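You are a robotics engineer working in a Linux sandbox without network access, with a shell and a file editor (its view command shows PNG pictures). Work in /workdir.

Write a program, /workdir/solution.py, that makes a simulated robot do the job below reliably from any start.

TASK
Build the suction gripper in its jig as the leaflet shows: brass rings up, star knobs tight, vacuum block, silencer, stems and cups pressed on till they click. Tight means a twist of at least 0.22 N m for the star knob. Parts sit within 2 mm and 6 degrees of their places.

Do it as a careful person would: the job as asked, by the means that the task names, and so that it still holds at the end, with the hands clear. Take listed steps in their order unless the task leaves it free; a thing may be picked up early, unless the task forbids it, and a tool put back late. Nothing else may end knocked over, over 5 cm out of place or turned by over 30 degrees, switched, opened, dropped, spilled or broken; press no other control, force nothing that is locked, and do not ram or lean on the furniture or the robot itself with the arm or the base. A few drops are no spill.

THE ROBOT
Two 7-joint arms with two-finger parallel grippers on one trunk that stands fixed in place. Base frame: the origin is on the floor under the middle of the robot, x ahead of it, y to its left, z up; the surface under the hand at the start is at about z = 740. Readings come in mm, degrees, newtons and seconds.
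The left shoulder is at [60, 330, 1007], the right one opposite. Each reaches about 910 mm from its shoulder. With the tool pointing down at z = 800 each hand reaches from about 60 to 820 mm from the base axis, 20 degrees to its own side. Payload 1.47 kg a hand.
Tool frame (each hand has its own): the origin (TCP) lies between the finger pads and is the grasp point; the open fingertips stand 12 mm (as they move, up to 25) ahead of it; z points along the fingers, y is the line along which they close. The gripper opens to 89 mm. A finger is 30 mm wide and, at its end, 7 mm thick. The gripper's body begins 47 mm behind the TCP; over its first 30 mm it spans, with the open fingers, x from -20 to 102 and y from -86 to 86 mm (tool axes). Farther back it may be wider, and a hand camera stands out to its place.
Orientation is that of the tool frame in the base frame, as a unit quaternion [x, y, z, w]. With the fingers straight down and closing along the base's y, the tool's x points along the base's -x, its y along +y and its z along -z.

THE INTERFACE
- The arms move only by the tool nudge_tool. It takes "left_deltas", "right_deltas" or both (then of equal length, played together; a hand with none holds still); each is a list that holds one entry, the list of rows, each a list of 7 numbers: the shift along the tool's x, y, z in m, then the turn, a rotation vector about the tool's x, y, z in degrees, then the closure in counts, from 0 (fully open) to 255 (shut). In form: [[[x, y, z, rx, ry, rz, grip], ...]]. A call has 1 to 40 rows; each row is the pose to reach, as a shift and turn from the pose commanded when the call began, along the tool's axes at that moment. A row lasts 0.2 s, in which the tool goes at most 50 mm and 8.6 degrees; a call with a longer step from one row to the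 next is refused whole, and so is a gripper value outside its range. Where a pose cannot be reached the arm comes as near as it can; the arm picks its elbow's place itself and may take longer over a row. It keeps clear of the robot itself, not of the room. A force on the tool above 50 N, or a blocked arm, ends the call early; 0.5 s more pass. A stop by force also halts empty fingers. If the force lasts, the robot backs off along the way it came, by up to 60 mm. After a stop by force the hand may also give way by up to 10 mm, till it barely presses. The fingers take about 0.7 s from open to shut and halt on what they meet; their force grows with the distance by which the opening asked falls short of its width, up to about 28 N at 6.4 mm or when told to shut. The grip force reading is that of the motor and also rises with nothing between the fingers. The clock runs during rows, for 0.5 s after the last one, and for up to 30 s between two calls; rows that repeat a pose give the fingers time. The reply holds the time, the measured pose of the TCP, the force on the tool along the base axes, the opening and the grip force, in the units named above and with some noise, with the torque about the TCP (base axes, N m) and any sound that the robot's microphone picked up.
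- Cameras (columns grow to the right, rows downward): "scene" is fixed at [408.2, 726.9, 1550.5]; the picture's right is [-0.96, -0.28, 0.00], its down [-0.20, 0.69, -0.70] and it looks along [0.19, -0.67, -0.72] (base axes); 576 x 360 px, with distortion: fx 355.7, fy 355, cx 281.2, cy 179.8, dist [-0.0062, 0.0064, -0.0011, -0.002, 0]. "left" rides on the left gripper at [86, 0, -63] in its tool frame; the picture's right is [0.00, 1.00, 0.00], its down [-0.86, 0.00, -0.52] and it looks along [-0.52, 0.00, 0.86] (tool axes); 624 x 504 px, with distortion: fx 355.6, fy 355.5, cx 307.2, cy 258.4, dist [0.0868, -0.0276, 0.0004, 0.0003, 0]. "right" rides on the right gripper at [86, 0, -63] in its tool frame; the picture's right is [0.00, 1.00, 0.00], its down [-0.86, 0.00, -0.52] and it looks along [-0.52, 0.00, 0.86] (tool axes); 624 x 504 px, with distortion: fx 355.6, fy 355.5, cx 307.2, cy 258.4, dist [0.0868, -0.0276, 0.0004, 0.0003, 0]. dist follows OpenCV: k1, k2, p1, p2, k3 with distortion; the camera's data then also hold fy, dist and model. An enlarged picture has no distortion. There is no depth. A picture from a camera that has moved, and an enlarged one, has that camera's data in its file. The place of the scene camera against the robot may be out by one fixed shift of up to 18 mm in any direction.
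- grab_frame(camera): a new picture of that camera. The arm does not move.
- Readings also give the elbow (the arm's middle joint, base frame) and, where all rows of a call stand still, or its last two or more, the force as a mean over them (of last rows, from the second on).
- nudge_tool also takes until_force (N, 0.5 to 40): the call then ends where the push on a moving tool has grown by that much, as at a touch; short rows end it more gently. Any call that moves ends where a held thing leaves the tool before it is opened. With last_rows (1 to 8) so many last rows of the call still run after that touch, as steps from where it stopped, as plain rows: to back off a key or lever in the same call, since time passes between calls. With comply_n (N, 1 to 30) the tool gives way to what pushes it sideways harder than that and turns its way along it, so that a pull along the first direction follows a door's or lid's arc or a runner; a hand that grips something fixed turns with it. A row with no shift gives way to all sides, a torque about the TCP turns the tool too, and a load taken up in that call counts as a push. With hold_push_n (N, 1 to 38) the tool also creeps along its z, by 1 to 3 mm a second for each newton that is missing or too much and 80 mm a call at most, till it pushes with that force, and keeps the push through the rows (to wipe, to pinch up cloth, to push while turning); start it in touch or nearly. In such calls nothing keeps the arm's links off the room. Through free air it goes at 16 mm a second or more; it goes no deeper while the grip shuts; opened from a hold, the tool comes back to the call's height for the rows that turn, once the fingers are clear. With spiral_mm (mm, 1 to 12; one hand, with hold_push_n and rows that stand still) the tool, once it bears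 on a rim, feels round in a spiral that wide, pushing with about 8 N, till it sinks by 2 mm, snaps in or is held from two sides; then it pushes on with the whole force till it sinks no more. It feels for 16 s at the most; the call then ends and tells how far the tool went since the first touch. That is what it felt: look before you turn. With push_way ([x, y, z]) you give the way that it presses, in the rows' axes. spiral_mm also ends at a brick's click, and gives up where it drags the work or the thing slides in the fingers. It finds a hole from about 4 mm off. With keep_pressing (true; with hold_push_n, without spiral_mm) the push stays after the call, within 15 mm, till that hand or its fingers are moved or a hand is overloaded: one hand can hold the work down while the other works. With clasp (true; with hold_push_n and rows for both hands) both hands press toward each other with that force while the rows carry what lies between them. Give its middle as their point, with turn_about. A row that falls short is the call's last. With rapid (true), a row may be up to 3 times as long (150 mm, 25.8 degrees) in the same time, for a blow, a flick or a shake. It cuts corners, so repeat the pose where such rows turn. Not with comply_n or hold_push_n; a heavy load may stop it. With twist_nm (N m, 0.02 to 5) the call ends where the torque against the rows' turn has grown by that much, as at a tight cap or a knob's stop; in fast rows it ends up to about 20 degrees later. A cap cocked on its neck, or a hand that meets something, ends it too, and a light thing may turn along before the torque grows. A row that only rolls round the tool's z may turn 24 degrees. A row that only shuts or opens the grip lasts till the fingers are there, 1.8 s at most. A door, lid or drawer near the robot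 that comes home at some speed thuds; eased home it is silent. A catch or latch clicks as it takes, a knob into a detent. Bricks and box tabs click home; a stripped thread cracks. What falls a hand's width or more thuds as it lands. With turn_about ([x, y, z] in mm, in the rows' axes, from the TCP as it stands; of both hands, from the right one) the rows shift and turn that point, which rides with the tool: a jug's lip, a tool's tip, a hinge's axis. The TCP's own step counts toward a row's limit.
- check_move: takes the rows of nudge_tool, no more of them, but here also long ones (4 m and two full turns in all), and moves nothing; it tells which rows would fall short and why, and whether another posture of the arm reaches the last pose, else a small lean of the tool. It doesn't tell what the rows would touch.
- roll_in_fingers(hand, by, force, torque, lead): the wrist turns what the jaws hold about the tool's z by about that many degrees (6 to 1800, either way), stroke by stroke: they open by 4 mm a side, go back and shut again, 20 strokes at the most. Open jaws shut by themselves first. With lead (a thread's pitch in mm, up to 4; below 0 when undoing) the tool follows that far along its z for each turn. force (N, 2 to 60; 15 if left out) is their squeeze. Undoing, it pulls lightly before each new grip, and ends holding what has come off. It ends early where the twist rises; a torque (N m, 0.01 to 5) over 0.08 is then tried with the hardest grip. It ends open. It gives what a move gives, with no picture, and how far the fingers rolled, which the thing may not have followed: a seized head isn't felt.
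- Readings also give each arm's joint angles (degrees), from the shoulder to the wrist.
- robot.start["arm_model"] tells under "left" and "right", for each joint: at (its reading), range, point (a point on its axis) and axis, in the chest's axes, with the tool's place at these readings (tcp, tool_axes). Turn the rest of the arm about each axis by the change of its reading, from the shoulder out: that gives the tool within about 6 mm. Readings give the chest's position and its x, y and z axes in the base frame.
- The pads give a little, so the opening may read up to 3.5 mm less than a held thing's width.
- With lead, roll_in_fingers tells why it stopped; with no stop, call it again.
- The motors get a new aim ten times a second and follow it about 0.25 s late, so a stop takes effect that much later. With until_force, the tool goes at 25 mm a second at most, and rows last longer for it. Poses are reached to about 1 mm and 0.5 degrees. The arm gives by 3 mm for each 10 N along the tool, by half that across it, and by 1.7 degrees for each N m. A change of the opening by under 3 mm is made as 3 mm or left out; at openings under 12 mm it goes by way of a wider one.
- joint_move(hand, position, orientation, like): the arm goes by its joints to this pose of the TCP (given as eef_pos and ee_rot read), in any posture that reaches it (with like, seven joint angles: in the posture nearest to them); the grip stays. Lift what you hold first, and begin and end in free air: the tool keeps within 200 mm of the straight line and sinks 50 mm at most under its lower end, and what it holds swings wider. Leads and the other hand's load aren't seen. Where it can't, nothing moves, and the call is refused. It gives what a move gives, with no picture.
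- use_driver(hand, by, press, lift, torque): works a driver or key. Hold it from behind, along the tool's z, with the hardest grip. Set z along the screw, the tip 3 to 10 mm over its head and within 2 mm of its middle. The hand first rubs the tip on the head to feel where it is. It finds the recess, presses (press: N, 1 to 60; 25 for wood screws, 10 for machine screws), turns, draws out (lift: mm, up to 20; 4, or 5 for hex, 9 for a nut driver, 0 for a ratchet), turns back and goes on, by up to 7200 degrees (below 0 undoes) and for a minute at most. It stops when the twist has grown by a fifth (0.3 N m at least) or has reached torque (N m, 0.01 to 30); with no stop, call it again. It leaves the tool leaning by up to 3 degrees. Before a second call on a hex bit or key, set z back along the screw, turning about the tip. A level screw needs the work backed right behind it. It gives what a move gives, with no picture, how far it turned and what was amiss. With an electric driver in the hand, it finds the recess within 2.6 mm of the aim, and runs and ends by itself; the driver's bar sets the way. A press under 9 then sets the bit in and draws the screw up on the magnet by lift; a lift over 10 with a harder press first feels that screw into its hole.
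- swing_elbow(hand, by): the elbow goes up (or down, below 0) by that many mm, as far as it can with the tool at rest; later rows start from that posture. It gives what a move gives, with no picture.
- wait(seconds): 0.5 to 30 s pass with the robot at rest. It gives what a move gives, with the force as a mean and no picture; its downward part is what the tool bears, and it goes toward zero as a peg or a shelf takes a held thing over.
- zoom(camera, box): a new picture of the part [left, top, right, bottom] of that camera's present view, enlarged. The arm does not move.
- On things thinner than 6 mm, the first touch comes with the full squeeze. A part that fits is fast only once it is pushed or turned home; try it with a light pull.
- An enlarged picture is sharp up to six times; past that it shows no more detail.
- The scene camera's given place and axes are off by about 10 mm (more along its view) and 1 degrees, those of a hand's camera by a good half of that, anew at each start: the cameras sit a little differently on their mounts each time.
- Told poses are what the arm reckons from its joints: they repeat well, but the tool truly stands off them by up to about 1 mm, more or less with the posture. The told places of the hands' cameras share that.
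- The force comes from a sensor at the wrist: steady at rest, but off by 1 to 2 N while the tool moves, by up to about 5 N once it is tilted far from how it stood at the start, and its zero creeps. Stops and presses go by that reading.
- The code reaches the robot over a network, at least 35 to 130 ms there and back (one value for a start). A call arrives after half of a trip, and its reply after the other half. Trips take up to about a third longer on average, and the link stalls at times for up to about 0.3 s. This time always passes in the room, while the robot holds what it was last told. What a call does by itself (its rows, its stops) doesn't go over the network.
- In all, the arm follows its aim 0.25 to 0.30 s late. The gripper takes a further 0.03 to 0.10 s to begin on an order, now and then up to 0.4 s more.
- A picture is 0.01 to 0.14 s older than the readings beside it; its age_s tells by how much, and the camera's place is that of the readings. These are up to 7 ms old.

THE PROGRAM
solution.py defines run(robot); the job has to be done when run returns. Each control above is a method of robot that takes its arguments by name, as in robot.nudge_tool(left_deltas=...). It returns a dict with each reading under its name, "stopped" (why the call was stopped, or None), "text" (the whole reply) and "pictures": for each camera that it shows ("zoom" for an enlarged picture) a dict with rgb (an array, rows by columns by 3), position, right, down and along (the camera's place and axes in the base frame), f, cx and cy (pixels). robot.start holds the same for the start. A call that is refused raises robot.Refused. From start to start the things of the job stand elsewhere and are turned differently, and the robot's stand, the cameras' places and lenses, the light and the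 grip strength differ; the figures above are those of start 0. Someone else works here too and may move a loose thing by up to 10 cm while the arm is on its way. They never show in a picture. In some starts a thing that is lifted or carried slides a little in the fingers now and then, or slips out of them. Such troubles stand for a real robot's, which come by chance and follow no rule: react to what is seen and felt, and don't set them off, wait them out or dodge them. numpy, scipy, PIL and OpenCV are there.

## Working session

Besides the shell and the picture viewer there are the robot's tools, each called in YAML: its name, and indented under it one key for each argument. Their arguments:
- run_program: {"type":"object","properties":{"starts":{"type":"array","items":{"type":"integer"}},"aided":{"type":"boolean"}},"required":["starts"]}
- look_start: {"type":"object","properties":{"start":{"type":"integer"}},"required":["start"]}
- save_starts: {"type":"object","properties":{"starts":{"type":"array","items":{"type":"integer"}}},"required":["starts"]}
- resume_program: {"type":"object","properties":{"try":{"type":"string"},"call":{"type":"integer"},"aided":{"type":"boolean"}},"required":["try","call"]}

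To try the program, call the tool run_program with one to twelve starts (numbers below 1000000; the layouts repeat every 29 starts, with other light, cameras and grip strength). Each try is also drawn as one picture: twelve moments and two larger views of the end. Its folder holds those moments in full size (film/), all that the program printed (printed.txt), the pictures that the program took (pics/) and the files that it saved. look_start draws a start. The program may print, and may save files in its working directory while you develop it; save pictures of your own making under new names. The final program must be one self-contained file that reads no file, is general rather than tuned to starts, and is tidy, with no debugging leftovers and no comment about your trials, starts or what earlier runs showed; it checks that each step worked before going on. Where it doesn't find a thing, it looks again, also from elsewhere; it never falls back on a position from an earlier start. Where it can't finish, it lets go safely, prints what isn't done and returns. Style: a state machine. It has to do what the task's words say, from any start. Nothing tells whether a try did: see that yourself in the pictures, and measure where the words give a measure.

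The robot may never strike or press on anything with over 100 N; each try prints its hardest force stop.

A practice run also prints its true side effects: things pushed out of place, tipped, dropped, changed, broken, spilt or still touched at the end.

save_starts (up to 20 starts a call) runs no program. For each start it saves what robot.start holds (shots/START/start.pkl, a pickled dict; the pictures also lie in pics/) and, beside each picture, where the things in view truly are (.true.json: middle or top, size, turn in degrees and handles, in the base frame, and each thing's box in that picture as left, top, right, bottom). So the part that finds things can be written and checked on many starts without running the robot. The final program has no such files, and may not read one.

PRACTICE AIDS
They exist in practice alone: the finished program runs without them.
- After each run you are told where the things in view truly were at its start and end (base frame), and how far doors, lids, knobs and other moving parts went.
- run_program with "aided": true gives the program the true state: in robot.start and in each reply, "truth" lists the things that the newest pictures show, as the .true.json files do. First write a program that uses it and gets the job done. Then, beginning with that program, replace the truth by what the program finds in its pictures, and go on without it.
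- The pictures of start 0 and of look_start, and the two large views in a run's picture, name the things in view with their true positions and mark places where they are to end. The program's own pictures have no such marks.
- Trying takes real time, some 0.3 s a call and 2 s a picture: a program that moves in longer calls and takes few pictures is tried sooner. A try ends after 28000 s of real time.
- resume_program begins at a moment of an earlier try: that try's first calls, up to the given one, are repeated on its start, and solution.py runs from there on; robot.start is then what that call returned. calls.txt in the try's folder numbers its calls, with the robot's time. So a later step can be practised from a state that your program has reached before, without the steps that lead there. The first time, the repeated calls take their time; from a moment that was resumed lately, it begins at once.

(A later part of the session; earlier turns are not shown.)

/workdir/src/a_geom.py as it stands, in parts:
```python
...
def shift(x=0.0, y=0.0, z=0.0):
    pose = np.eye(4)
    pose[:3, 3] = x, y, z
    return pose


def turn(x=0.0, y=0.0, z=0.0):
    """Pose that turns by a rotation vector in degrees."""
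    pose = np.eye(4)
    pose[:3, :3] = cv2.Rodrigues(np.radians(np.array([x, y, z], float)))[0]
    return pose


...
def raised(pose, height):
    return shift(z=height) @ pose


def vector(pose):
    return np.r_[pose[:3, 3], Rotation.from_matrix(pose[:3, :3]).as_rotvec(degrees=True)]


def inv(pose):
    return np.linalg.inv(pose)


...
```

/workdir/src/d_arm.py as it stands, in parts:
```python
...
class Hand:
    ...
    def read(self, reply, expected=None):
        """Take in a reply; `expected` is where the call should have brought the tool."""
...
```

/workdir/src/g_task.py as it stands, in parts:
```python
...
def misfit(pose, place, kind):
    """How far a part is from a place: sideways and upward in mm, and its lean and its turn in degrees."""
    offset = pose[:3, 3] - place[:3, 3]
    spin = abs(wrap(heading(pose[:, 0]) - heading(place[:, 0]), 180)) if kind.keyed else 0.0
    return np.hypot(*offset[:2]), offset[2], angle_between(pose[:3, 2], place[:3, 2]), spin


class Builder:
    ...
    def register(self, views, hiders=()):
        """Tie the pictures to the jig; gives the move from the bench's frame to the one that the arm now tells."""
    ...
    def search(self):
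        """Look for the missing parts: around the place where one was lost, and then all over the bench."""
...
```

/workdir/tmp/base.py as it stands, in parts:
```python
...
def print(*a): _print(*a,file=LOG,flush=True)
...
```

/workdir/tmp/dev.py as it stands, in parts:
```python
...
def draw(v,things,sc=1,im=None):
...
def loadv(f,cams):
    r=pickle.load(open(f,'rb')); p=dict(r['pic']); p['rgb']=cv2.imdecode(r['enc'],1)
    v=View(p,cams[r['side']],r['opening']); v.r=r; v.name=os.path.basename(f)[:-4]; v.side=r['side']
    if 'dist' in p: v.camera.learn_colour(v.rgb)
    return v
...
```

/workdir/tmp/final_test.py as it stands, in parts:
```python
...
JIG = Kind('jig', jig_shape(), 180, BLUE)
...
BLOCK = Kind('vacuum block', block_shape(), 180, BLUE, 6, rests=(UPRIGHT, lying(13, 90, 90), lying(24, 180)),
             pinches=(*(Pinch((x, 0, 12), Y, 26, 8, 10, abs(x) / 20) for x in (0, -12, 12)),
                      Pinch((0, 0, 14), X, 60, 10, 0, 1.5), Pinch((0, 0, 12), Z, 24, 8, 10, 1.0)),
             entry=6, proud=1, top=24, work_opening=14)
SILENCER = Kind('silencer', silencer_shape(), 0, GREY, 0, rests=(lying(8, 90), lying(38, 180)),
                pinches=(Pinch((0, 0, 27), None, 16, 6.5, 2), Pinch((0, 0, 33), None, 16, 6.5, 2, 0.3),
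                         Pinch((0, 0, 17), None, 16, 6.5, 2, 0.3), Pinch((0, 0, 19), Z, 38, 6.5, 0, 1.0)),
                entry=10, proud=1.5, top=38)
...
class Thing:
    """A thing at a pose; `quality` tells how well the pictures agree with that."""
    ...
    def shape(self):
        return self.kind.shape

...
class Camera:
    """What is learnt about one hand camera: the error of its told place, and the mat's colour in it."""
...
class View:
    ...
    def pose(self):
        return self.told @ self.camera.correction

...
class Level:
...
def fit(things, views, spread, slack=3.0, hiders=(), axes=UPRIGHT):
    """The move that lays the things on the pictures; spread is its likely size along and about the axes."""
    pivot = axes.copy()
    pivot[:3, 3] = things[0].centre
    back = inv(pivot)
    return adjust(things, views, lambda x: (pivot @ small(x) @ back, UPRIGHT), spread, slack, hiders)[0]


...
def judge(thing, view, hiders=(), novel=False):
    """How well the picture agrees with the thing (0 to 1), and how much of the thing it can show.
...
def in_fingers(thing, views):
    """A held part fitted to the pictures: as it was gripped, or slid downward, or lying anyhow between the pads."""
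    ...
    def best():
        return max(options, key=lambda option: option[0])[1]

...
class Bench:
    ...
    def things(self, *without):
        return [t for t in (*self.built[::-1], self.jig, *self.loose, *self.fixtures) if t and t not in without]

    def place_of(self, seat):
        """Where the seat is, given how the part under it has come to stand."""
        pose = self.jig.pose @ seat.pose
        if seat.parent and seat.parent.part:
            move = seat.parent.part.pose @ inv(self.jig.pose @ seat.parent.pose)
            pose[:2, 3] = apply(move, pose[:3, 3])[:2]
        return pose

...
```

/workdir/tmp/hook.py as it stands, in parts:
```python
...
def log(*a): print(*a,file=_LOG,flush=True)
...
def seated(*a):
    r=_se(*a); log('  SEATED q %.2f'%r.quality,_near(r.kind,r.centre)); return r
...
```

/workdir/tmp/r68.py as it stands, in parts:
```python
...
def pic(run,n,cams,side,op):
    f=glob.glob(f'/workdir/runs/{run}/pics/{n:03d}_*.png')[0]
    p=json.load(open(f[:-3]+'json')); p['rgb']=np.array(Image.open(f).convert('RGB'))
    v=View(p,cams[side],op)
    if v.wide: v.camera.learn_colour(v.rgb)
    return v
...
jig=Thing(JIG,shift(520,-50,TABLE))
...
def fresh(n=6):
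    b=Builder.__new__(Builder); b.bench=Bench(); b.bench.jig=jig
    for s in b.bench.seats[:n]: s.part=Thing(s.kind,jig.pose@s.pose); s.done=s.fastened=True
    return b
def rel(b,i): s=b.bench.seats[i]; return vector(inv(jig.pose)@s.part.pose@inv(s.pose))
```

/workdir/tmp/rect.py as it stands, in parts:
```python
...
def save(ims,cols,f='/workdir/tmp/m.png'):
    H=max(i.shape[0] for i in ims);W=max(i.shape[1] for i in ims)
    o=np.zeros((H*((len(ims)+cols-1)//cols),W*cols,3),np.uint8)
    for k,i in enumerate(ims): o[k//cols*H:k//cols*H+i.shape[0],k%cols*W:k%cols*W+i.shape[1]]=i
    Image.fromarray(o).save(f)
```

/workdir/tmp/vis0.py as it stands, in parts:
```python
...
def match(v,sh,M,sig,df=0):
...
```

View /workdir/tmp/m.png

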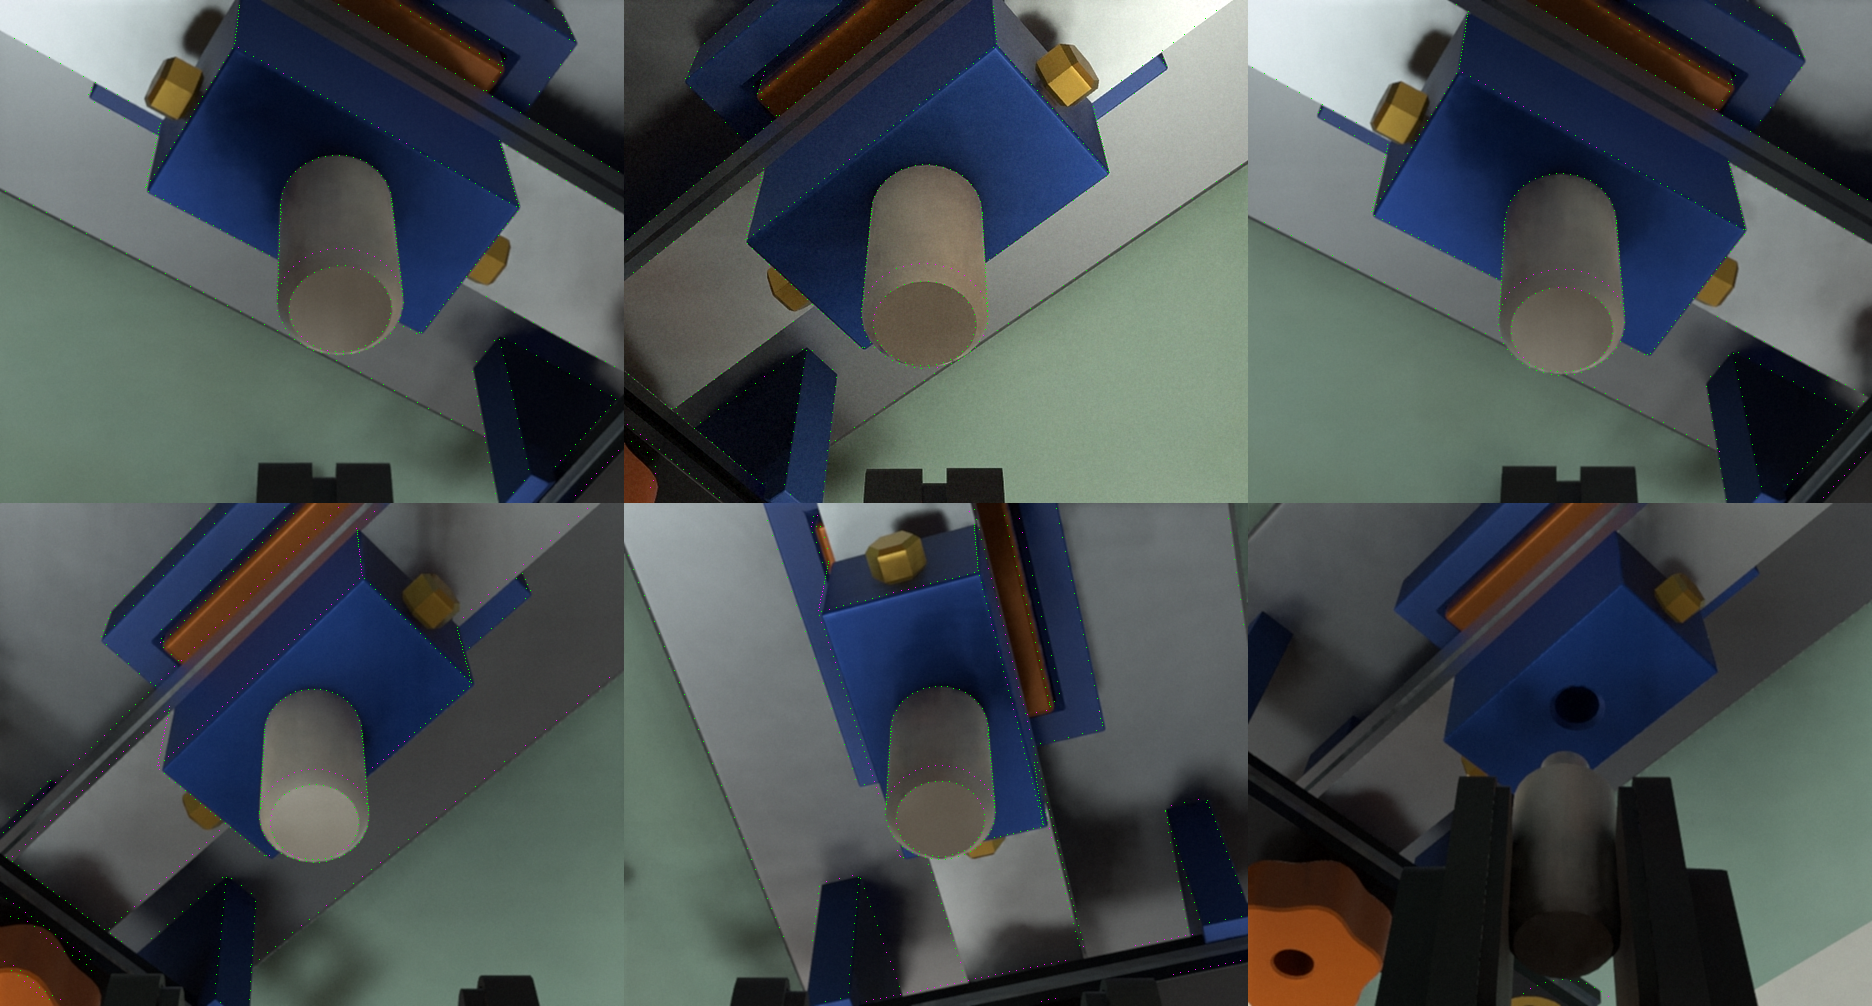

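```bash
cd /workdir && ls runs/054_start68/pics | grep -v zoom | grep png | sed -n 18,52p | tr '\n' ' '; cat > tmp/t3.py <<'E'
exec(open('/workdir/tmp/r68.py').read())
import itertools
ims=[]
for trial in range(6):
    rng=np.random.default_rng(trial)
    b=fresh(5); seat=b.bench.seats[5]
    for s in b.bench.seats[:5]: s.part.pose=shift(*rng.normal(0,.3,2))@s.part.pose
    part=Thing(BLOCK,raised(b.bench.place_of(seat),1))
    if trial%2: part.pose=part.pose@turn(z=180)
    for n in (287,303):
        side='left' if glob.glob(f'/workdir/runs/{R}/pics/{n}_left.png') else 'right'
        V=[pic(R,n,cams,side,14),pic(R,n+1,cams,side,14)]
        seat.part=None; b.register(V,[part]); seen=seated(part,V,b.bench.things())
        print(n,side,np.array(misfit(seen.pose,b.bench.place_of(seat),BLOCK)),'%.2f'%seen.quality,end=' | ')
        seat.part=part=seen
        if trial==0: ims.append(draw(V[1],b.bench.things()))
        seen.pose[2,3]=b.bench.place_of(seat)[2,3] if n==287 else seen.pose[2,3]
    print(rel(b,5))
save(ims,2)
E
python3 tmp/t3.py
```

```text
054_left.png 064_left.png 074_left.png 080_right.png 097_left.png 107_left.png 116_left.png 121_left.png 130_left.png 139_left.png 143_left.png 152_left.png 161_left.png 197_left.png 201_left.png 210_left.png 218_left.png 256_left.png 261_right.png 269_right.png 275_right.png 287_right.png 303_right.png 307_right.png 318_right.png 324_right.png 355_right.png 405_right.png 410_right.png 418_right.png 424_right.png 427_right.png 458_right.png 507_right.png 514_left.png 287 right [0.36 1.   0.   0.66] 0.97 | 303 right [ 0.16 -0.    0.    0.45] 0.91 | [-0.44  0.11 -0.   -0.   -0.    0.45]
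287 right [0.27 1.   0.   0.61] 0.95 | 303 right [ 0.14 -0.    0.    0.41] 0.92 | [  -0.41    0.15   -0.      0.     -0.   -179.59]
287 right [0.62 1.   0.   0.59] 0.94 | 303 right [ 0.53 -0.    0.    0.81] 0.99 | [-0.83  0.13 -0.   -0.   -0.    0.81]
287 right [0.86 1.   0.   0.64] 0.95 | 303 right [ 0.6  -0.    0.    0.49] 0.90 | [  -0.53   -0.15   -0.      0.     -0.   -179.51]
287 right [0.29 1.   0.   0.66] 0.93 | 303 right [ 0.14 -0.    0.    0.45] 0.91 | [-0.61  0.02 -0.    0.   -0.    0.45]
287 right [0.82 1.   0.   0.52] 0.93 | 303 right [ 0.39 -0.93  1.32  0.76] 0.98 | [   0.51   -0.46   -0.92    1.94   -0.7  -179.22]
```

View /workdir/tmp/m.png

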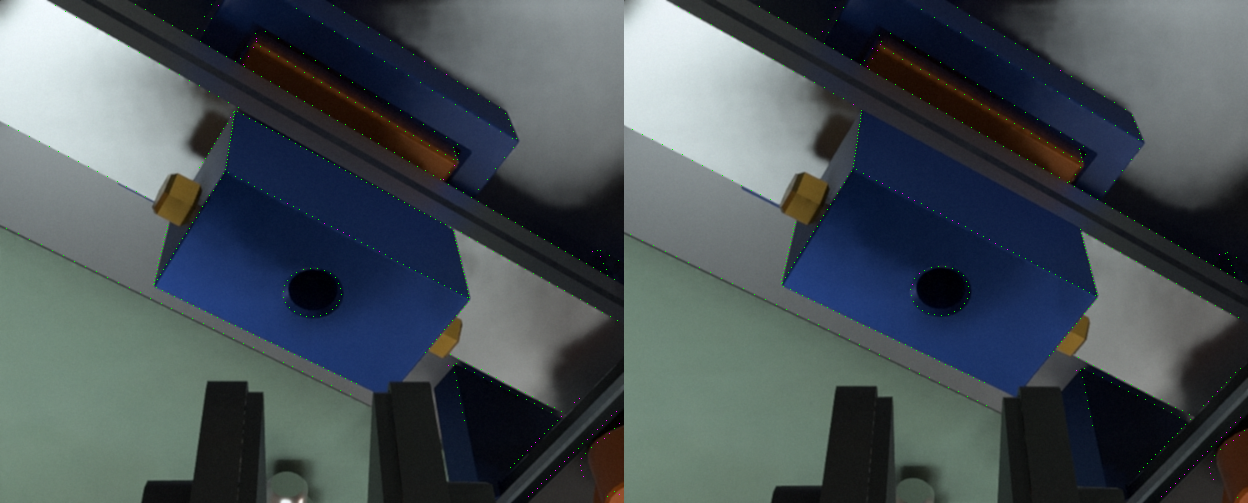

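```bash
cd /workdir && cat > tmp/t3.py <<'E'
exec(open('/workdir/tmp/r68.py').read())
def two(n,op):
    side='left' if glob.glob(f'/workdir/runs/{R}/pics/{n:03d}_left.png') else 'right'
    return [pic(R,n,cams,side,op),pic(R,n+1,cams,side,op)]
def insp(b,i,n,proud):
    seat=b.bench.seats[i]; kind=seat.kind
    part=seat.part or Thing(kind,raised(b.bench.place_of(seat),proud))
    V=two(n,kind.work_opening); seat.part=None; b.register(V,[part]); seen=seated(part,V,b.bench.things())
    m=np.array(misfit(seen.pose,b.bench.place_of(seat),kind)); seat.part=seen
    if proud: seen.pose[2,3]=b.bench.place_of(seat)[2,3]
    return m
def lineup(b,i,n,op):
    seat=b.bench.seats[i]; kind=seat.kind; V=two(n,op)
    held=Thing(kind,raised(b.bench.place_of(seat),kind.entry+22))
    d=b.register(V,[held]); p=seat.parent.part
    p.pose=fit([p],V,(0.7,0.7,.001,.001,.001,.3),1.5,[held,*b.bench.things(p)])@p.pose
    return vector(inv(jig.pose)@d@jig.pose)
for trial in range(4):
    rng=np.random.default_rng(trial)
    b=fresh(0); b.bench.jig=Thing(JIG,jig.pose@shift(*rng.normal(0,.05,2)))
    print('beam',insp(b,0,74,0))
    for i,a,c,op in ((1,107,116,25),(2,130,139,25)):
        lineup(b,i,a,op); print(' arm',insp(b,i,c,0))
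    for i,a,c,e in ((3,152,161,197),(4,210,218,256)):
        lineup(b,i,a,36); insp(b,i,c,7.3); print(' knob',insp(b,i,e,0))
    lineup(b,5,269,25); lineup(b,5,275,25); print(' block',insp(b,5,287,1),insp(b,5,303,0),rel(b,0),rel(b,5))
    for n in (318,324,355): print('  drift',lineup(b,6,n,14),rel(b,5))
    print(' sil',insp(b,6,405,1.5),rel(b,5),rel(b,6))
E
python3 tmp/t3.py
```

```text
beam [0.12 0.   0.   0.27]
 arm [0.21 0.   0.   0.05]
 arm [0.15 0.   0.   0.05]
 knob [ 0.25 -0.    0.    0.  ]
 knob [0.81 0.   0.   0.  ]
 block [0.52 1.   0.   0.1 ] [ 0.17 -0.82  1.65  0.44] [-0.43  0.07  0.   -0.    0.   -0.44] [ 0.8  -0.29 -0.8  -0.39 -1.6   0.44]
  drift [ 0.26  0.3   0.21 -0.01  0.19  0.13] [-2.52 -0.13 -0.8  -0.39 -1.6   0.41]
  drift [0.06 0.5  0.29 0.02 0.21 0.05] [-2.9  -0.07 -0.8  -0.39 -1.6   0.37]
  drift [0.36 0.33 0.35 0.01 0.17 0.02] [-2.96  0.05 -0.8  -0.39 -1.6   0.42]
 sil [4.15 1.5  0.   0.  ] [-3.04 -0.05 -0.8  -0.39 -1.6   0.48] [-0.68  0.37  0.   -0.   -0.    0.01]
beam [0.12 0.   0.   0.27]
 arm [0.21 0.   0.   0.05]
 arm [0.15 0.   0.   0.05]
 knob [ 0.25 -0.    0.    0.  ]
 knob [0.8 0.  0.  0. ]
 block [0.51 1.   0.   0.1 ] [ 0.17 -0.81  1.63  0.44] [-0.41  0.14  0.   -0.    0.   -0.44] [ 0.8  -0.22 -0.79 -0.37 -1.59  0.44]
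  drift [ 0.22  0.28  0.21 -0.    0.19  0.13] [-2.5  -0.08 -0.79 -0.37 -1.58  0.4 ]
  drift [0.05 0.45 0.28 0.02 0.21 0.05] [-2.87  0.   -0.79 -0.37 -1.58  0.36]
  drift [0.37 0.3  0.35 0.01 0.17 0.01] [-2.91  0.11 -0.79 -0.37 -1.59  0.43]
 sil [4.08 1.5  0.   0.  ] [-2.99  0.01 -0.79 -0.37 -1.59  0.48] [-0.68  0.4   0.   -0.   -0.    0.01]
beam [0.12 0.   0.   0.27]
 arm [0.21 0.   0.   0.05]
 arm [0.15 0.   0.   0.05]
 knob [ 0.25 -0.    0.    0.  ]
 knob [0.81 0.   0.   0.  ]
 block [0.51 1.   0.   0.1 ] [ 0.17 -0.81  1.65  0.44] [-0.42  0.08  0.   -0.    0.   -0.44] [ 0.81 -0.3  -0.79 -0.38 -1.6   0.44]
  drift [ 0.23  0.34  0.21 -0.    0.19  0.13] [-2.51 -0.16 -0.79 -0.38 -1.6   0.4 ]
  drift [0.05 0.51 0.28 0.02 0.21 0.05] [-2.87 -0.07 -0.79 -0.38 -1.6   0.36]
  drift [0.35 0.35 0.35 0.01 0.17 0.01] [-2.91  0.05 -0.79 -0.38 -1.6   0.43]
 sil [4.12 1.5  0.   0.  ] [-3.   -0.06 -0.79 -0.38 -1.6   0.49] [-0.67  0.35  0.   -0.   -0.    0.01]
beam [0.12 0.   0.   0.27]
 arm [ 0.21 -0.    0.    0.05]
 arm [0.16 0.   0.   0.05]
 knob [ 0.25 -0.    0.    0.  ]
 knob [0.83 0.   0.   0.  ]
 block [0.52 1.   0.   0.1 ] [ 0.16 -0.81  1.64  0.43] [-0.33 -0.04  0.   -0.    0.   -0.45] [ 0.91 -0.41 -0.79 -0.39 -1.6   0.43]
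  drift [ 0.18  0.41  0.21 -0.01  0.19  0.13] [-2.39 -0.24 -0.79 -0.39 -1.6   0.4 ]
  drift [-0.03  0.61  0.28  0.02  0.21  0.06] [-2.77 -0.18 -0.79 -0.39 -1.6   0.35]
  drift [0.28 0.45 0.35 0.01 0.17 0.02] [-2.81 -0.06 -0.79 -0.39 -1.6   0.42]
 sil [4.1 1.5 0.  0. ] [-2.89 -0.17 -0.79 -0.39 -1.6   0.48] [-0.58  0.25  0.   -0.   -0.    0.01]
```

```bash
cd /workdir && cat > tmp/t4.py <<'E'
exec(open('/workdir/tmp/r68.py').read())
ims=[]
plain=replace(SILENCER,shape=copy(SILENCER.shape)); plain.shape.colours=0*plain.shape.colours
for n in (418,424,571,427):
    V=[pic(R,n,cams,'right',15),pic(R,n+1,cams,'right',15)]
    t=V[0].tool; best=[]
    for h in np.arange(20,50,1.5):
      for dx in (-6,0,6):
        part=Thing(plain,t@shift(dx,0,h)@turn(x=180))
        s=Thing(plain,fit([part],V,(1,.3,1,.5,2,.5),1.5,axes=t)@part.pose); best.append((judge(s,V[1])[0],judge(Thing(SILENCER,s.pose),V[1])[0],vector(inv(t@turn(x=180))@s.pose),s))
    best.sort(key=lambda b:-b[0]); print(n,*best[0][:3]); s=best[0][3]
    ims.append(draw(V[1],[s],im=np.clip(V[1].rgb*2.0,0,255).astype(np.uint8)))
    for k in (SILENCER,plain):
        seen=in_fingers(Thing(k,s.pose),V); print('   ',vector(inv(t@turn(x=180))@seen.pose),seen.quality)
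        ims.append(draw(V[1],[seen],im=np.clip(V[1].rgb*2.0,0,255).astype(np.uint8)))
save(ims[:6],3)
E
python3 tmp/t4.py
```

```text
418 0.7842703461647034 0.42014482830251965 [ -0.4   -0.49 -45.09  -0.76   0.08   0.  ]
    [ -0.3   -0.57 -44.95  -0.93   0.15   0.  ] 0.41994455669607433
    [ -0.3   -0.57 -44.95  -0.93   0.15   0.  ] 0.7838965058326721
424 0.7408232092857361 0.3968695764030729 [  0.06  -0.33 -44.72  -0.68   0.38   0.  ]
    [-10.96  -0.94 -55.31  -0.6   18.8    0.1 ] 0.5445747971534729
    [ -0.02  -0.4  -44.84  -0.81   0.3    0.  ] 0.7324899435043335
571 0.7607987523078918 0.6339989602565764 [  1.74  -0.16 -42.98  -0.05   1.27   0.  ]
    [  1.39  -0.18 -43.43   0.01   0.98   0.  ] 0.6211950878302256
    [  1.39  -0.18 -43.43   0.01   0.98   0.  ] 0.7454341053962708
427 0.8202343583106995 0.8202343583106995 [  0.22  -0.38 -44.2   -0.62   0.85   0.  ]
    [  0.06  -0.46 -44.43  -0.73   0.65   0.  ] 0.8201130032539368
    [  0.06  -0.46 -44.43  -0.73   0.65   0.  ] 0.8201130032539368
```

View /workdir/tmp/m.png

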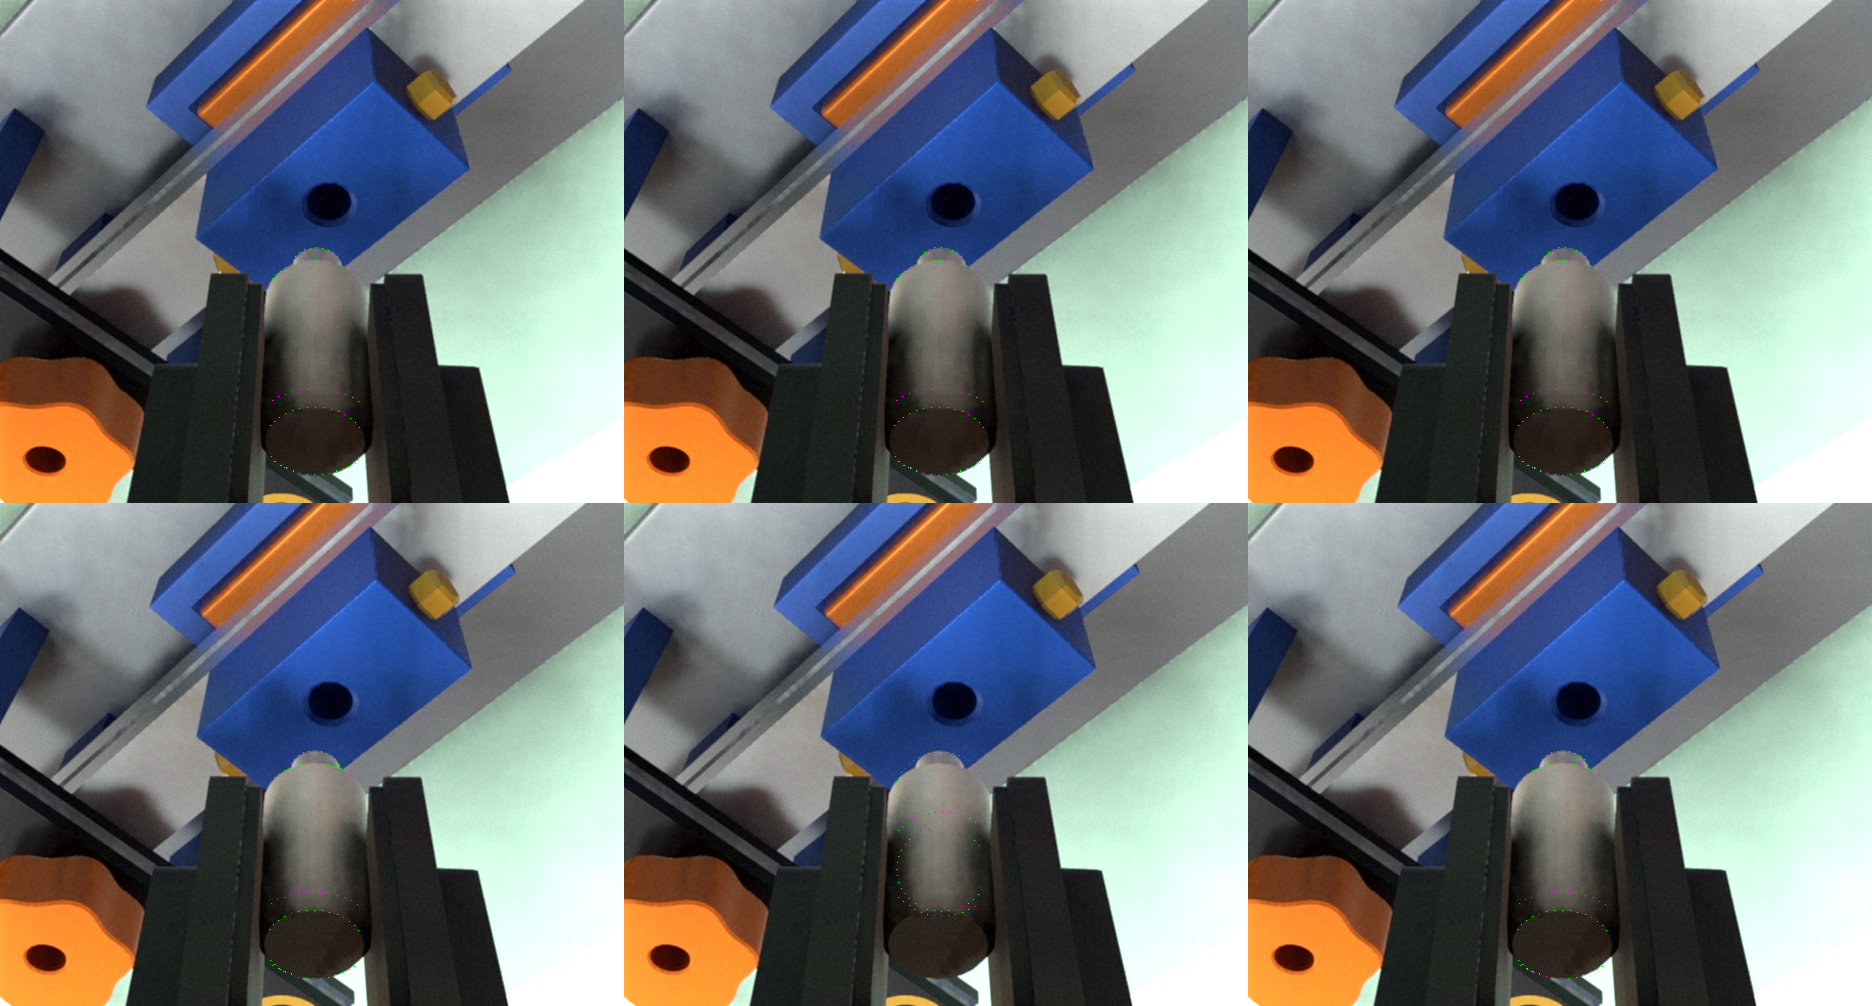

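```bash
cd /workdir && python3 - <<'E'
import glob,re,collections
import numpy as np
S=collections.defaultdict(list); H=[]
for d in sorted(glob.glob('runs/04[89]*')+glob.glob('runs/053*')+glob.glob('runs/03[68]*')):
    try: L=open(d+'/log.txt').read().split('\n')
    except: continue
    last=None
    for i,l in enumerate(L):
        if l.startswith('  MISFIT'):
            k=re.match(r'  MISFIT (.*?) \[(.*)\]',l); last=(k.group(1),np.array(k.group(2).split(),float))
        if l.startswith('STATE'):
            if last and l.startswith('STATE choose'): S[last[0]].append((d[5:],last[1]))
            last=None
        if l.startswith('  HELD silencer'): H.append(float(re.search(r' q (\S+)',l).group(1)))
for k,v in S.items():
    odd=[(d,m) for d,m in v if m[2]>0.15 or abs(m[1])>0.15]
    print(k,len(v),'not level:',len(odd),' '.join(f'{d[-2:]}:{m[:3].tolist()}' for d,m in odd[:14]))
print(sorted(H))
E
grep -n "SINK\|MISFIT cup stem" runs/053_start59/log.txt | tail -30 | cut -c1-90
```

```text
main beam 34 not level: 0 
cross arm 67 not level: 3 36:[0.3, 0.6, 1.8] 52:[2.9, 10.7, 9.8] 59:[0.5, 0.3, 1.4]
star knob 65 not level: 1 52:[1.6, 0.6, 5.4]
vacuum block 31 not level: 1 43:[0.2, -0.6, 1.7]
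silencer 31 not level: 0 
cup stem 123 not level: 0 
suction cup 120 not level: 1 34:[0.6, 0.0, 1.6]
[0.83, 0.84, 0.85, 0.86, 0.87, 0.88, 0.88, 0.88, 0.89, 0.89, 0.89, 0.89, 0.89, 0.89, 0.9, 0.9, 0.9, 0.9, 0.91, 0.91, 0.91, 0.91, 0.91, 0.91, 0.91, 0.92, 0.92, 0.92, 0.92, 0.92, 0.93, 0.93, 0.93, 0.93, 0.94, 0.94, 0.94, 0.94, 0.94, 0.95, 0.95, 0.95, 0.96]
383:  SINK silencer True h 0.6 [-0.5  0.1]
441:  SINK cup stem True h -1.0 [0.1 0.1]
453:  MISFIT cup stem [0.8 1.5 0.  0. ]
477:  MISFIT cup stem [ 0.5 -0.   0.   0. ]
501:  SINK cup stem True h -0.6 [ 0.5 -0.1]
513:  MISFIT cup stem [0.2 1.5 0.  0. ]
539:  MISFIT cup stem [0.4 0.  0.  0. ]
554:  MISFIT cup stem [278.4  13.9  92.6   0. ]
586:  SINK cup stem True h -0.6 [-0.   0.1]
598:  MISFIT cup stem [0.5 1.5 0.  0. ]
622:  MISFIT cup stem [ 0.4 -0.   0.   0. ]
648:  SINK cup stem True h -1.1 [-0.   0.3]
660:  MISFIT cup stem [0.8 1.5 0.  0. ]
684:  MISFIT cup stem [ 0.8 -0.   0.   0. ]
706:  SINK suction cup True h 0.0 [0.4 0. ]
761:  SINK suction cup True h 0.0 [0.4 0.1]
825:  SINK suction cup True h -0.4 [ 0.2 -0.2]
885:  SINK suction cup False  [0.  0.2]
894:  SINK suction cup False  [-0.4 -0. ]
898:  SINK suction cup False  [-0.1 -0.3]
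902:  SINK suction cup False  [-0.1  0.1]
906:  SINK suction cup False  [1.2 0.4]
910:  SINK suction cup False  [ 0.4 -0.3]
914:  SINK suction cup False  [ 0.3 -0.4]
918:  SINK suction cup False  [-0.4 -0.1]
922:  SINK suction cup False  [-0.4  0.4]
926:  SINK suction cup False  [-0.5 -0.7]
935:  SINK suction cup False  [0.5 0.5]
939:  SINK suction cup False  [-0.6  0.1]
947:  SINK suction cup True h 2.6 [0.3 0.7]
```

```bash
cd /workdir && sed -n 855,985p runs/053_start59/log.txt | grep -v "^    [0-9]" | cut -c1-220; sed -n 880,890p runs/053_start59/log.txt | cut -c1-200
```

```text
  DRIFT [0.46, 0.71, 0.34, -0.16, 0.27, 0.39] q 0.68 beam [-1.   0.4  0.   0.  -0.   0.1]
  SEATED q 0.94 
  MISFIT suction cup [0.7 0.  0.  0. ]
STATE choose t=1194.6 call 618 real=1507 cpu=135 rss=387 
STATE pick t=1194.6 call 618 real=1511 cpu=139 rss=387 suction cup l at [552. 117. 751.] q 0.62 tilt 20 w 30/42 sw 0 cost 1.9 least 1.0 -> seat [399. 133. 832.] tilt 20 op 42 sw 0 cost 0.0
      view 141 left 
      view 142 left zoom
  CONFIRM 
STATE insert t=1212.6 call 626 real=1526 cpu=139 rss=387 
      view 143 left 
      view 144 left zoom
  HELD suction cup shift [ 2.1 -0.3 -2.3] turn [  0.7 -11.4  -0.4] q 0.61 
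  DRIFT [-0.36, 0.11, 0.1, 0.11, 0.21, -0.08] q 0.60 beam [-0.9  0.3  0.   0.  -0.   0.1]
      view 145 left 
      view 146 left zoom
  HELD suction cup shift [-0.1 -0.2  0.1] turn [ 0.7 -0.3 -0.5] q 0.65 
  DRIFT [-0.69, -0.29, 0.38, -0.02, 0.14, -0.18] q 0.85 beam [-0.8  0.2  0.   0.  -0.   0.2]
  SINK suction cup False  [0.  0.2]
      view 147 left 
      view 148 left zoom
  HELD suction cup shift [-0.4  0.  -0.2] turn [ 0.5 -0.3  0.3] q 1.00 
  DRIFT [-0.46, 0.05, 0.24, 0.06, 0.16, -0.42] q 0.76 beam [-0.8  0.2  0.   0.  -0.   0.2]
  SINK suction cup False  [-0.4 -0. ]
  SINK suction cup False  [-0.1 -0.3]
  SINK suction cup False  [-0.1  0.1]
  SINK suction cup False  [1.2 0.4]
  SINK suction cup False  [ 0.4 -0.3]
  SINK suction cup False  [ 0.3 -0.4]
  SINK suction cup False  [-0.4 -0.1]
  SINK suction cup False  [-0.4  0.4]
  SINK suction cup False  [-0.5 -0.7]
      view 149 left 
      view 150 left zoom
  HELD suction cup shift [ 0.2 -0.  -0.1] turn [0.2 1.1 0.1] q 1.00 
  DRIFT [-0.51, -0.04, 0.14, 0.03, 0.17, -0.62] q 0.71 beam [-0.8  0.1  0.   0.  -0.   0.1]
  SINK suction cup False  [0.5 0.5]
  SINK suction cup False  [-0.6  0.1]
  BEAR limit 8 peak 12 calls 4 clicked False
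  SINK suction cup True h 2.6 [0.3 0.7]
STATE inspect t=1281.1 call 684 real=1636 cpu=143 rss=387 
      view 151 left 
      view 152 left zoom
  DRIFT [0.34, 0.25, -0.23, -0.01, 0.18, -0.25] q 0.59 beam [-0.8  0.1  0.   0.  -0.   0.1]
  SEATED q 0.94 
  MISFIT suction cup [0.5 1.5 0.  0. ]
STATE fasten t=1286.5 call 688 real=1641 cpu=144 rss=387 
  BEAR limit 42.0 peak 29 calls 11 clicked True
STATE inspect t=1308.7 call 704 real=1681 cpu=144 rss=387 
      view 153 left 
      view 154 left zoom
  DRIFT [0.56, 0.08, -0.44, -0.28, 0.18, -0.4] q 0.57 beam [-0.7  0.1  0.   0.  -0.   0.2]
  SEATED q 0.95 
  MISFIT suction cup [0.1 0.  0.  0. ]
STATE choose t=1309.8 call 707 real=1684 cpu=145 rss=387 
STATE review t=1309.8 call 707 real=1684 cpu=145 rss=387 
  HELD suction cup shift [-0.1 -0.2  0.1] turn [ 0.7 -0.3 -0.5] q 0.65 
  DRIFT [-0.69, -0.29, 0.38, -0.02, 0.14, -0.18] q 0.85 beam [-0.8  0.2  0.   0.  -0.   0.2]
    1227.8 #635 l sinks_in [410.4 136.6 876.6] err [-0.3 -0.2 -0.3] F [-1.4  1.  -0.5] T 0.11 op 29.2 J [  26   14   -8  115   18   79 -154] 
    1228.9 #636 l sinks_in [410.2 136.5 876.4] err [-0.5 -0.3 11. ] F [-1.3  1.2 -0.2] T 0.12 op 29.6 J [  26   14   -8  115   18   79 -154] stopped in row 2 (left hand): TOUCH
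    1229.9 #637 l sinks_in [410.7 137.  876.4] err [ 0.   0.2 -0.5] F [-2.6  0.7  0. ] T 0.12 op 29.6 J [  26   14   -8  115   18   79 -155] 
  SINK suction cup False  [0.  0.2]
    1231.2 #638 l insert [411.2 137.2 895.8] err [ 0.5  0.4 -0.1] F [-1.1  1.2 -0.9] T 0.11 op 29.6 J [  26   13   -8  114   18   82 -154] 
      view 147 left 
      view 148 left zoom
  HELD suction cup shift [-0.4  0.  -0.2] turn [ 0.5 -0.3  0.3] q 1.00 
  DRIFT [-0.46, 0.05, 0.24, 0.06, 0.16, -0.42] q 0.76 beam [-0.8  0.2  0.   0.  -0.   0.2]
```

```bash
cd /workdir && sed -n 859,950p runs/053_start59/log.txt | grep "^    [0-9]" | cut -c1-200 | sed 's/J \[[^]]*\]//' | head -48; python3 - <<'E'
exec(open('/workdir/tmp/dev.py').read())
cams={'left':Camera(),'right':Camera()}
V=[loadv(f'/workdir/runs/053_start59/v{n}.pkl',cams) for n in (141,142,143,144,146,148)]
save([v.rgb for v in V],3)
E
```

```text
    1203.2 #619 l drive [567.4  90.  844.4] err [ 0.4 -0.3  0.2] F [-0.3 -0.5  0.8] T -0.02 op 10.0  
    1204.4 #620 l move_fingers [567.4  89.9 844.4] err [ 0.3 -0.3  0.2] F [-0.3 -0.5  0.8] T -0.02 op 42.0  
    1205.7 #623 l grasp [564.6  94.8 829.7] err [ 0.2  0.1 -0.3] F [-0.1 -0.5  0.7] T -0.01 op 42.0  
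    1208.8 #624 l grasp [555.2 110.7 777.8] err [ 0.2 -0.3 -0.6] F [-0.1 -0.5  0.7] T -0.01 op 42.0  
    1210.7 #625 l move_fingers [554.8 111.3 778.6] err [-0.2  0.4  0.4] F [-0.3 -0.5  1.1] T -0.01 op 22.8  
    1212.6 #626 l pick [566.7  90.4 844.8] err [-0.2  0.1  0.7] F [-0.2 -0.3  0.9] T -0.01 op 22.8  
    1215.0 #627 l drive [566.5  91.5 902.5] err [-0.   0.5 -0.9] F [-0.1 -0.4  0.8] T -0.01 op 22.8  
    1221.6 #628 l drive [405.5 135.1 933.7] err [ 0.1  0.2 -0.7] F [-0.6  0.6 -0.5] T 0.04 op 22.8  
    1223.1 #629 l insert [405.2 135.  899.5] err [-0.2  0.1 -0.4] F [-0.7  0.8 -0.5] T 0.05 op 22.8  
    1225.8 #632 l insert [411.1 137.1 895.3] err [-0.   0.5 -0.5] F [-1.1  1.1 -0.8] T 0.1 op 22.8  
    1227.8 #635 l sinks_in [410.4 136.6 876.6] err [-0.3 -0.2 -0.3] F [-1.4  1.  -0.5] T 0.11 op 29.2  
    1228.9 #636 l sinks_in [410.2 136.5 876.4] err [-0.5 -0.3 11. ] F [-1.3  1.2 -0.2] T 0.12 op 29.6  stopped in row 2 (left hand): TOUCH
    1229.9 #637 l sinks_in [410.7 137.  876.4] err [ 0.   0.2 -0.5] F [-2.6  0.7  0. ] T 0.12 op 29.6  
    1231.2 #638 l insert [411.2 137.2 895.8] err [ 0.5  0.4 -0.1] F [-1.1  1.2 -0.9] T 0.11 op 29.6  
    1233.2 #641 l sinks_in [411.2 137.7 877.2] err [0.1 0.7 0.3] F [-1.1  1.1 -0.9] T 0.1 op 29.6  
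    1234.4 #642 l sinks_in [411.1 137.2 875.7] err [-0.   0.2 10.3] F [-1.4  1.  -0.4] T 0.1 op 29.6  stopped in row 3 (left hand): TOUCH
    1235.4 #643 l sinks_in [410.7 137.  876.7] err [-0.4 -0.  -0.2] F [-1.1  1.2 -0.8] T 0.11 op 29.6  
    1236.4 #644 l sinks_in [409.9 136.6 876.8] err [ 0.2 -0.4 -0.1] F [-1.3  1.1 -0.8] T 0.1 op 29.6  
    1237.8 #645 l sinks_in [409.7 136.7 874.2] err [-0.  -0.3  8.8] F [-1.4  1.2 -0.7] T 0.11 op 29.6  stopped in row 4 (left hand): TOUCH
    1238.8 #646 l sinks_in [409.6 136.7 877.5] err [-0.1 -0.3  0.6] F [-1.3  1.2 -0.8] T 0.11 op 29.6  
    1239.8 #647 l sinks_in [410.3 135.9 877.1] err [ 0.2 -0.1  0.2] F [-1.1  1.  -0.7] T 0.09 op 29.6  
    1241.1 #648 l sinks_in [410.1 136.  874.7] err [-0.  -0.   9.3] F [-1.3  1.2 -0.7] T 0.1 op 29.6  stopped in row 3 (left hand): TOUCH
    1242.1 #649 l sinks_in [410.  136.1 876.9] err [-0.1  0.1 -0. ] F [-1.1  1.1 -0.7] T 0.09 op 29.6  
    1243.1 #650 l sinks_in [410.3 138.7 877.8] err [0.2 0.7 0.9] F [-1.1  0.9 -0.8] T 0.09 op 29.6  
    1244.4 #651 l sinks_in [410.  137.6 874.7] err [-0.1 -0.4  9.3] F [-1.9  0.4 -0.7] T 0.13 op 29.6  stopped in row 4 (left hand): TOUCH
    1245.5 #652 l sinks_in [411.3 138.4 877.1] err [1.2 0.4 0.2] F [-1.3  1.1 -0.8] T 0.11 op 29.6  
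    1246.5 #653 l sinks_in [411.4 135.8 876.5] err [ 0.3  0.2 -0.4] F [-1.2  1.2 -0.7] T 0.11 op 29.6  
    1247.9 #654 l sinks_in [410.9 136.3 875.7] err [-0.2  0.7 10.3] F [-1.4  1.3 -0.7] T 0.1 op 29.6  stopped in row 3 (left hand): TOUCH
    1248.9 #655 l sinks_in [411.5 135.3 876.7] err [ 0.4 -0.3 -0.2] F [-1.1  1.1 -0.9] T 0.11 op 29.6  
    1249.9 #656 l sinks_in [411.2 137.7 876.6] err [ 0.1 -0.7 -0.3] F [-1.1  1.  -1. ] T 0.09 op 29.6  
    1251.1 #657 l sinks_in [411.4 138.4 876.1] err [ 0.3 -0.  10.7] F [-1.3  1.3 -0.4] T 0.11 op 29.6  stopped in row 3 (left hand): TOUCH
    1252.1 #658 l sinks_in [411.4 138.  877.3] err [ 0.3 -0.4  0.4] F [-1.   1.  -0.9] T 0.09 op 29.6  
    1253.2 #659 l sinks_in [411.7 135.9 877.4] err [-0.4 -0.1  0.5] F [-1.1  1.1 -0.9] T 0.1 op 29.6  
    1254.3 #660 l sinks_in [412.  135.9 876.7] err [-0.1 -0.1 11.3] F [-0.9  1.1  0.3] T 0.09 op 29.6  stopped in row 3 (left hand): TOUCH
    1255.3 #661 l sinks_in [411.7 135.9 876.3] err [-0.4 -0.1 -0.6] F [-1.3  1.1 -0.7] T 0.09 op 29.6  
    1256.3 #662 l sinks_in [411.9 138.1 876.6] err [-0.2  0.1 -0.3] F [-1.9 -0.2 -0.2] T 0.11 op 29.6  
    1257.5 #663 l sinks_in [411.9 138.4 876.3] err [-0.2  0.4 10.9] F [-1.1  1.  -0.5] T 0.09 op 29.6  stopped in row 3 (left hand): TOUCH
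    1258.5 #664 l sinks_in [411.7 138.4 877.1] err [-0.4  0.4  0.2] F [-0.9  0.9 -0.9] T 0.08 op 29.6  
    1259.6 #665 l sinks_in [412.5 137.4 877. ] err [-0.   0.4  0.1] F [-1.   0.9 -1. ] T 0.08 op 29.6  
    1260.7 #666 l sinks_in [413.  137.2 876.7] err [ 0.5  0.2 11.3] F [-0.8  1.2 -0.6] T 0.1 op 29.6  stopped in row 2 (left hand): TOUCH
    1261.7 #667 l sinks_in [412.  136.3 876.6] err [-0.5 -0.7 -0.3] F [-1.1  1.  -0.9] T 0.09 op 29.6  
    1262.9 #668 l insert [410.8 136.8 895.8] err [-0.3 -0.2 -0.1] F [-1.   1.  -0.9] T 0.09 op 29.6  
    1265.0 #671 l sinks_in [410.8 136.8 876.4] err [-0.3 -0.3 -0.4] F [-1.1  0.9 -0.5] T 0.09 op 29.6  
    1266.3 #672 l sinks_in [410.2 136.6 874.2] err [-0.9 -0.5  8.9] F [-1.1  1.1 -0.6] T 0.1 op 29.6  stopped in row 3 (left hand): TOUCH
    1267.3 #673 l sinks_in [411.6 137.6 877.2] err [0.5 0.5 0.4] F [-1.1  1.  -0.8] T 0.09 op 29.6  
    1268.3 #674 l sinks_in [409.4 137.1 877.4] err [ 1.  -0.   0.6] F [-1.1  1.1 -1. ] T 0.1 op 29.6  
    1269.7 #675 l sinks_in [409.2 137.  873.8] err [ 0.8 -0.1  8.5] F [-0.8  0.2 -1.4] T 0.09 op 29.6  stopped in row 4 (left hand): TOUCH
    1270.7 #676 l sinks_in [407.8 137.2 877.1] err [-0.6  0.1  0.3] F [-1.1  1.1 -0.9] T 0.1 op 29.6  
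```

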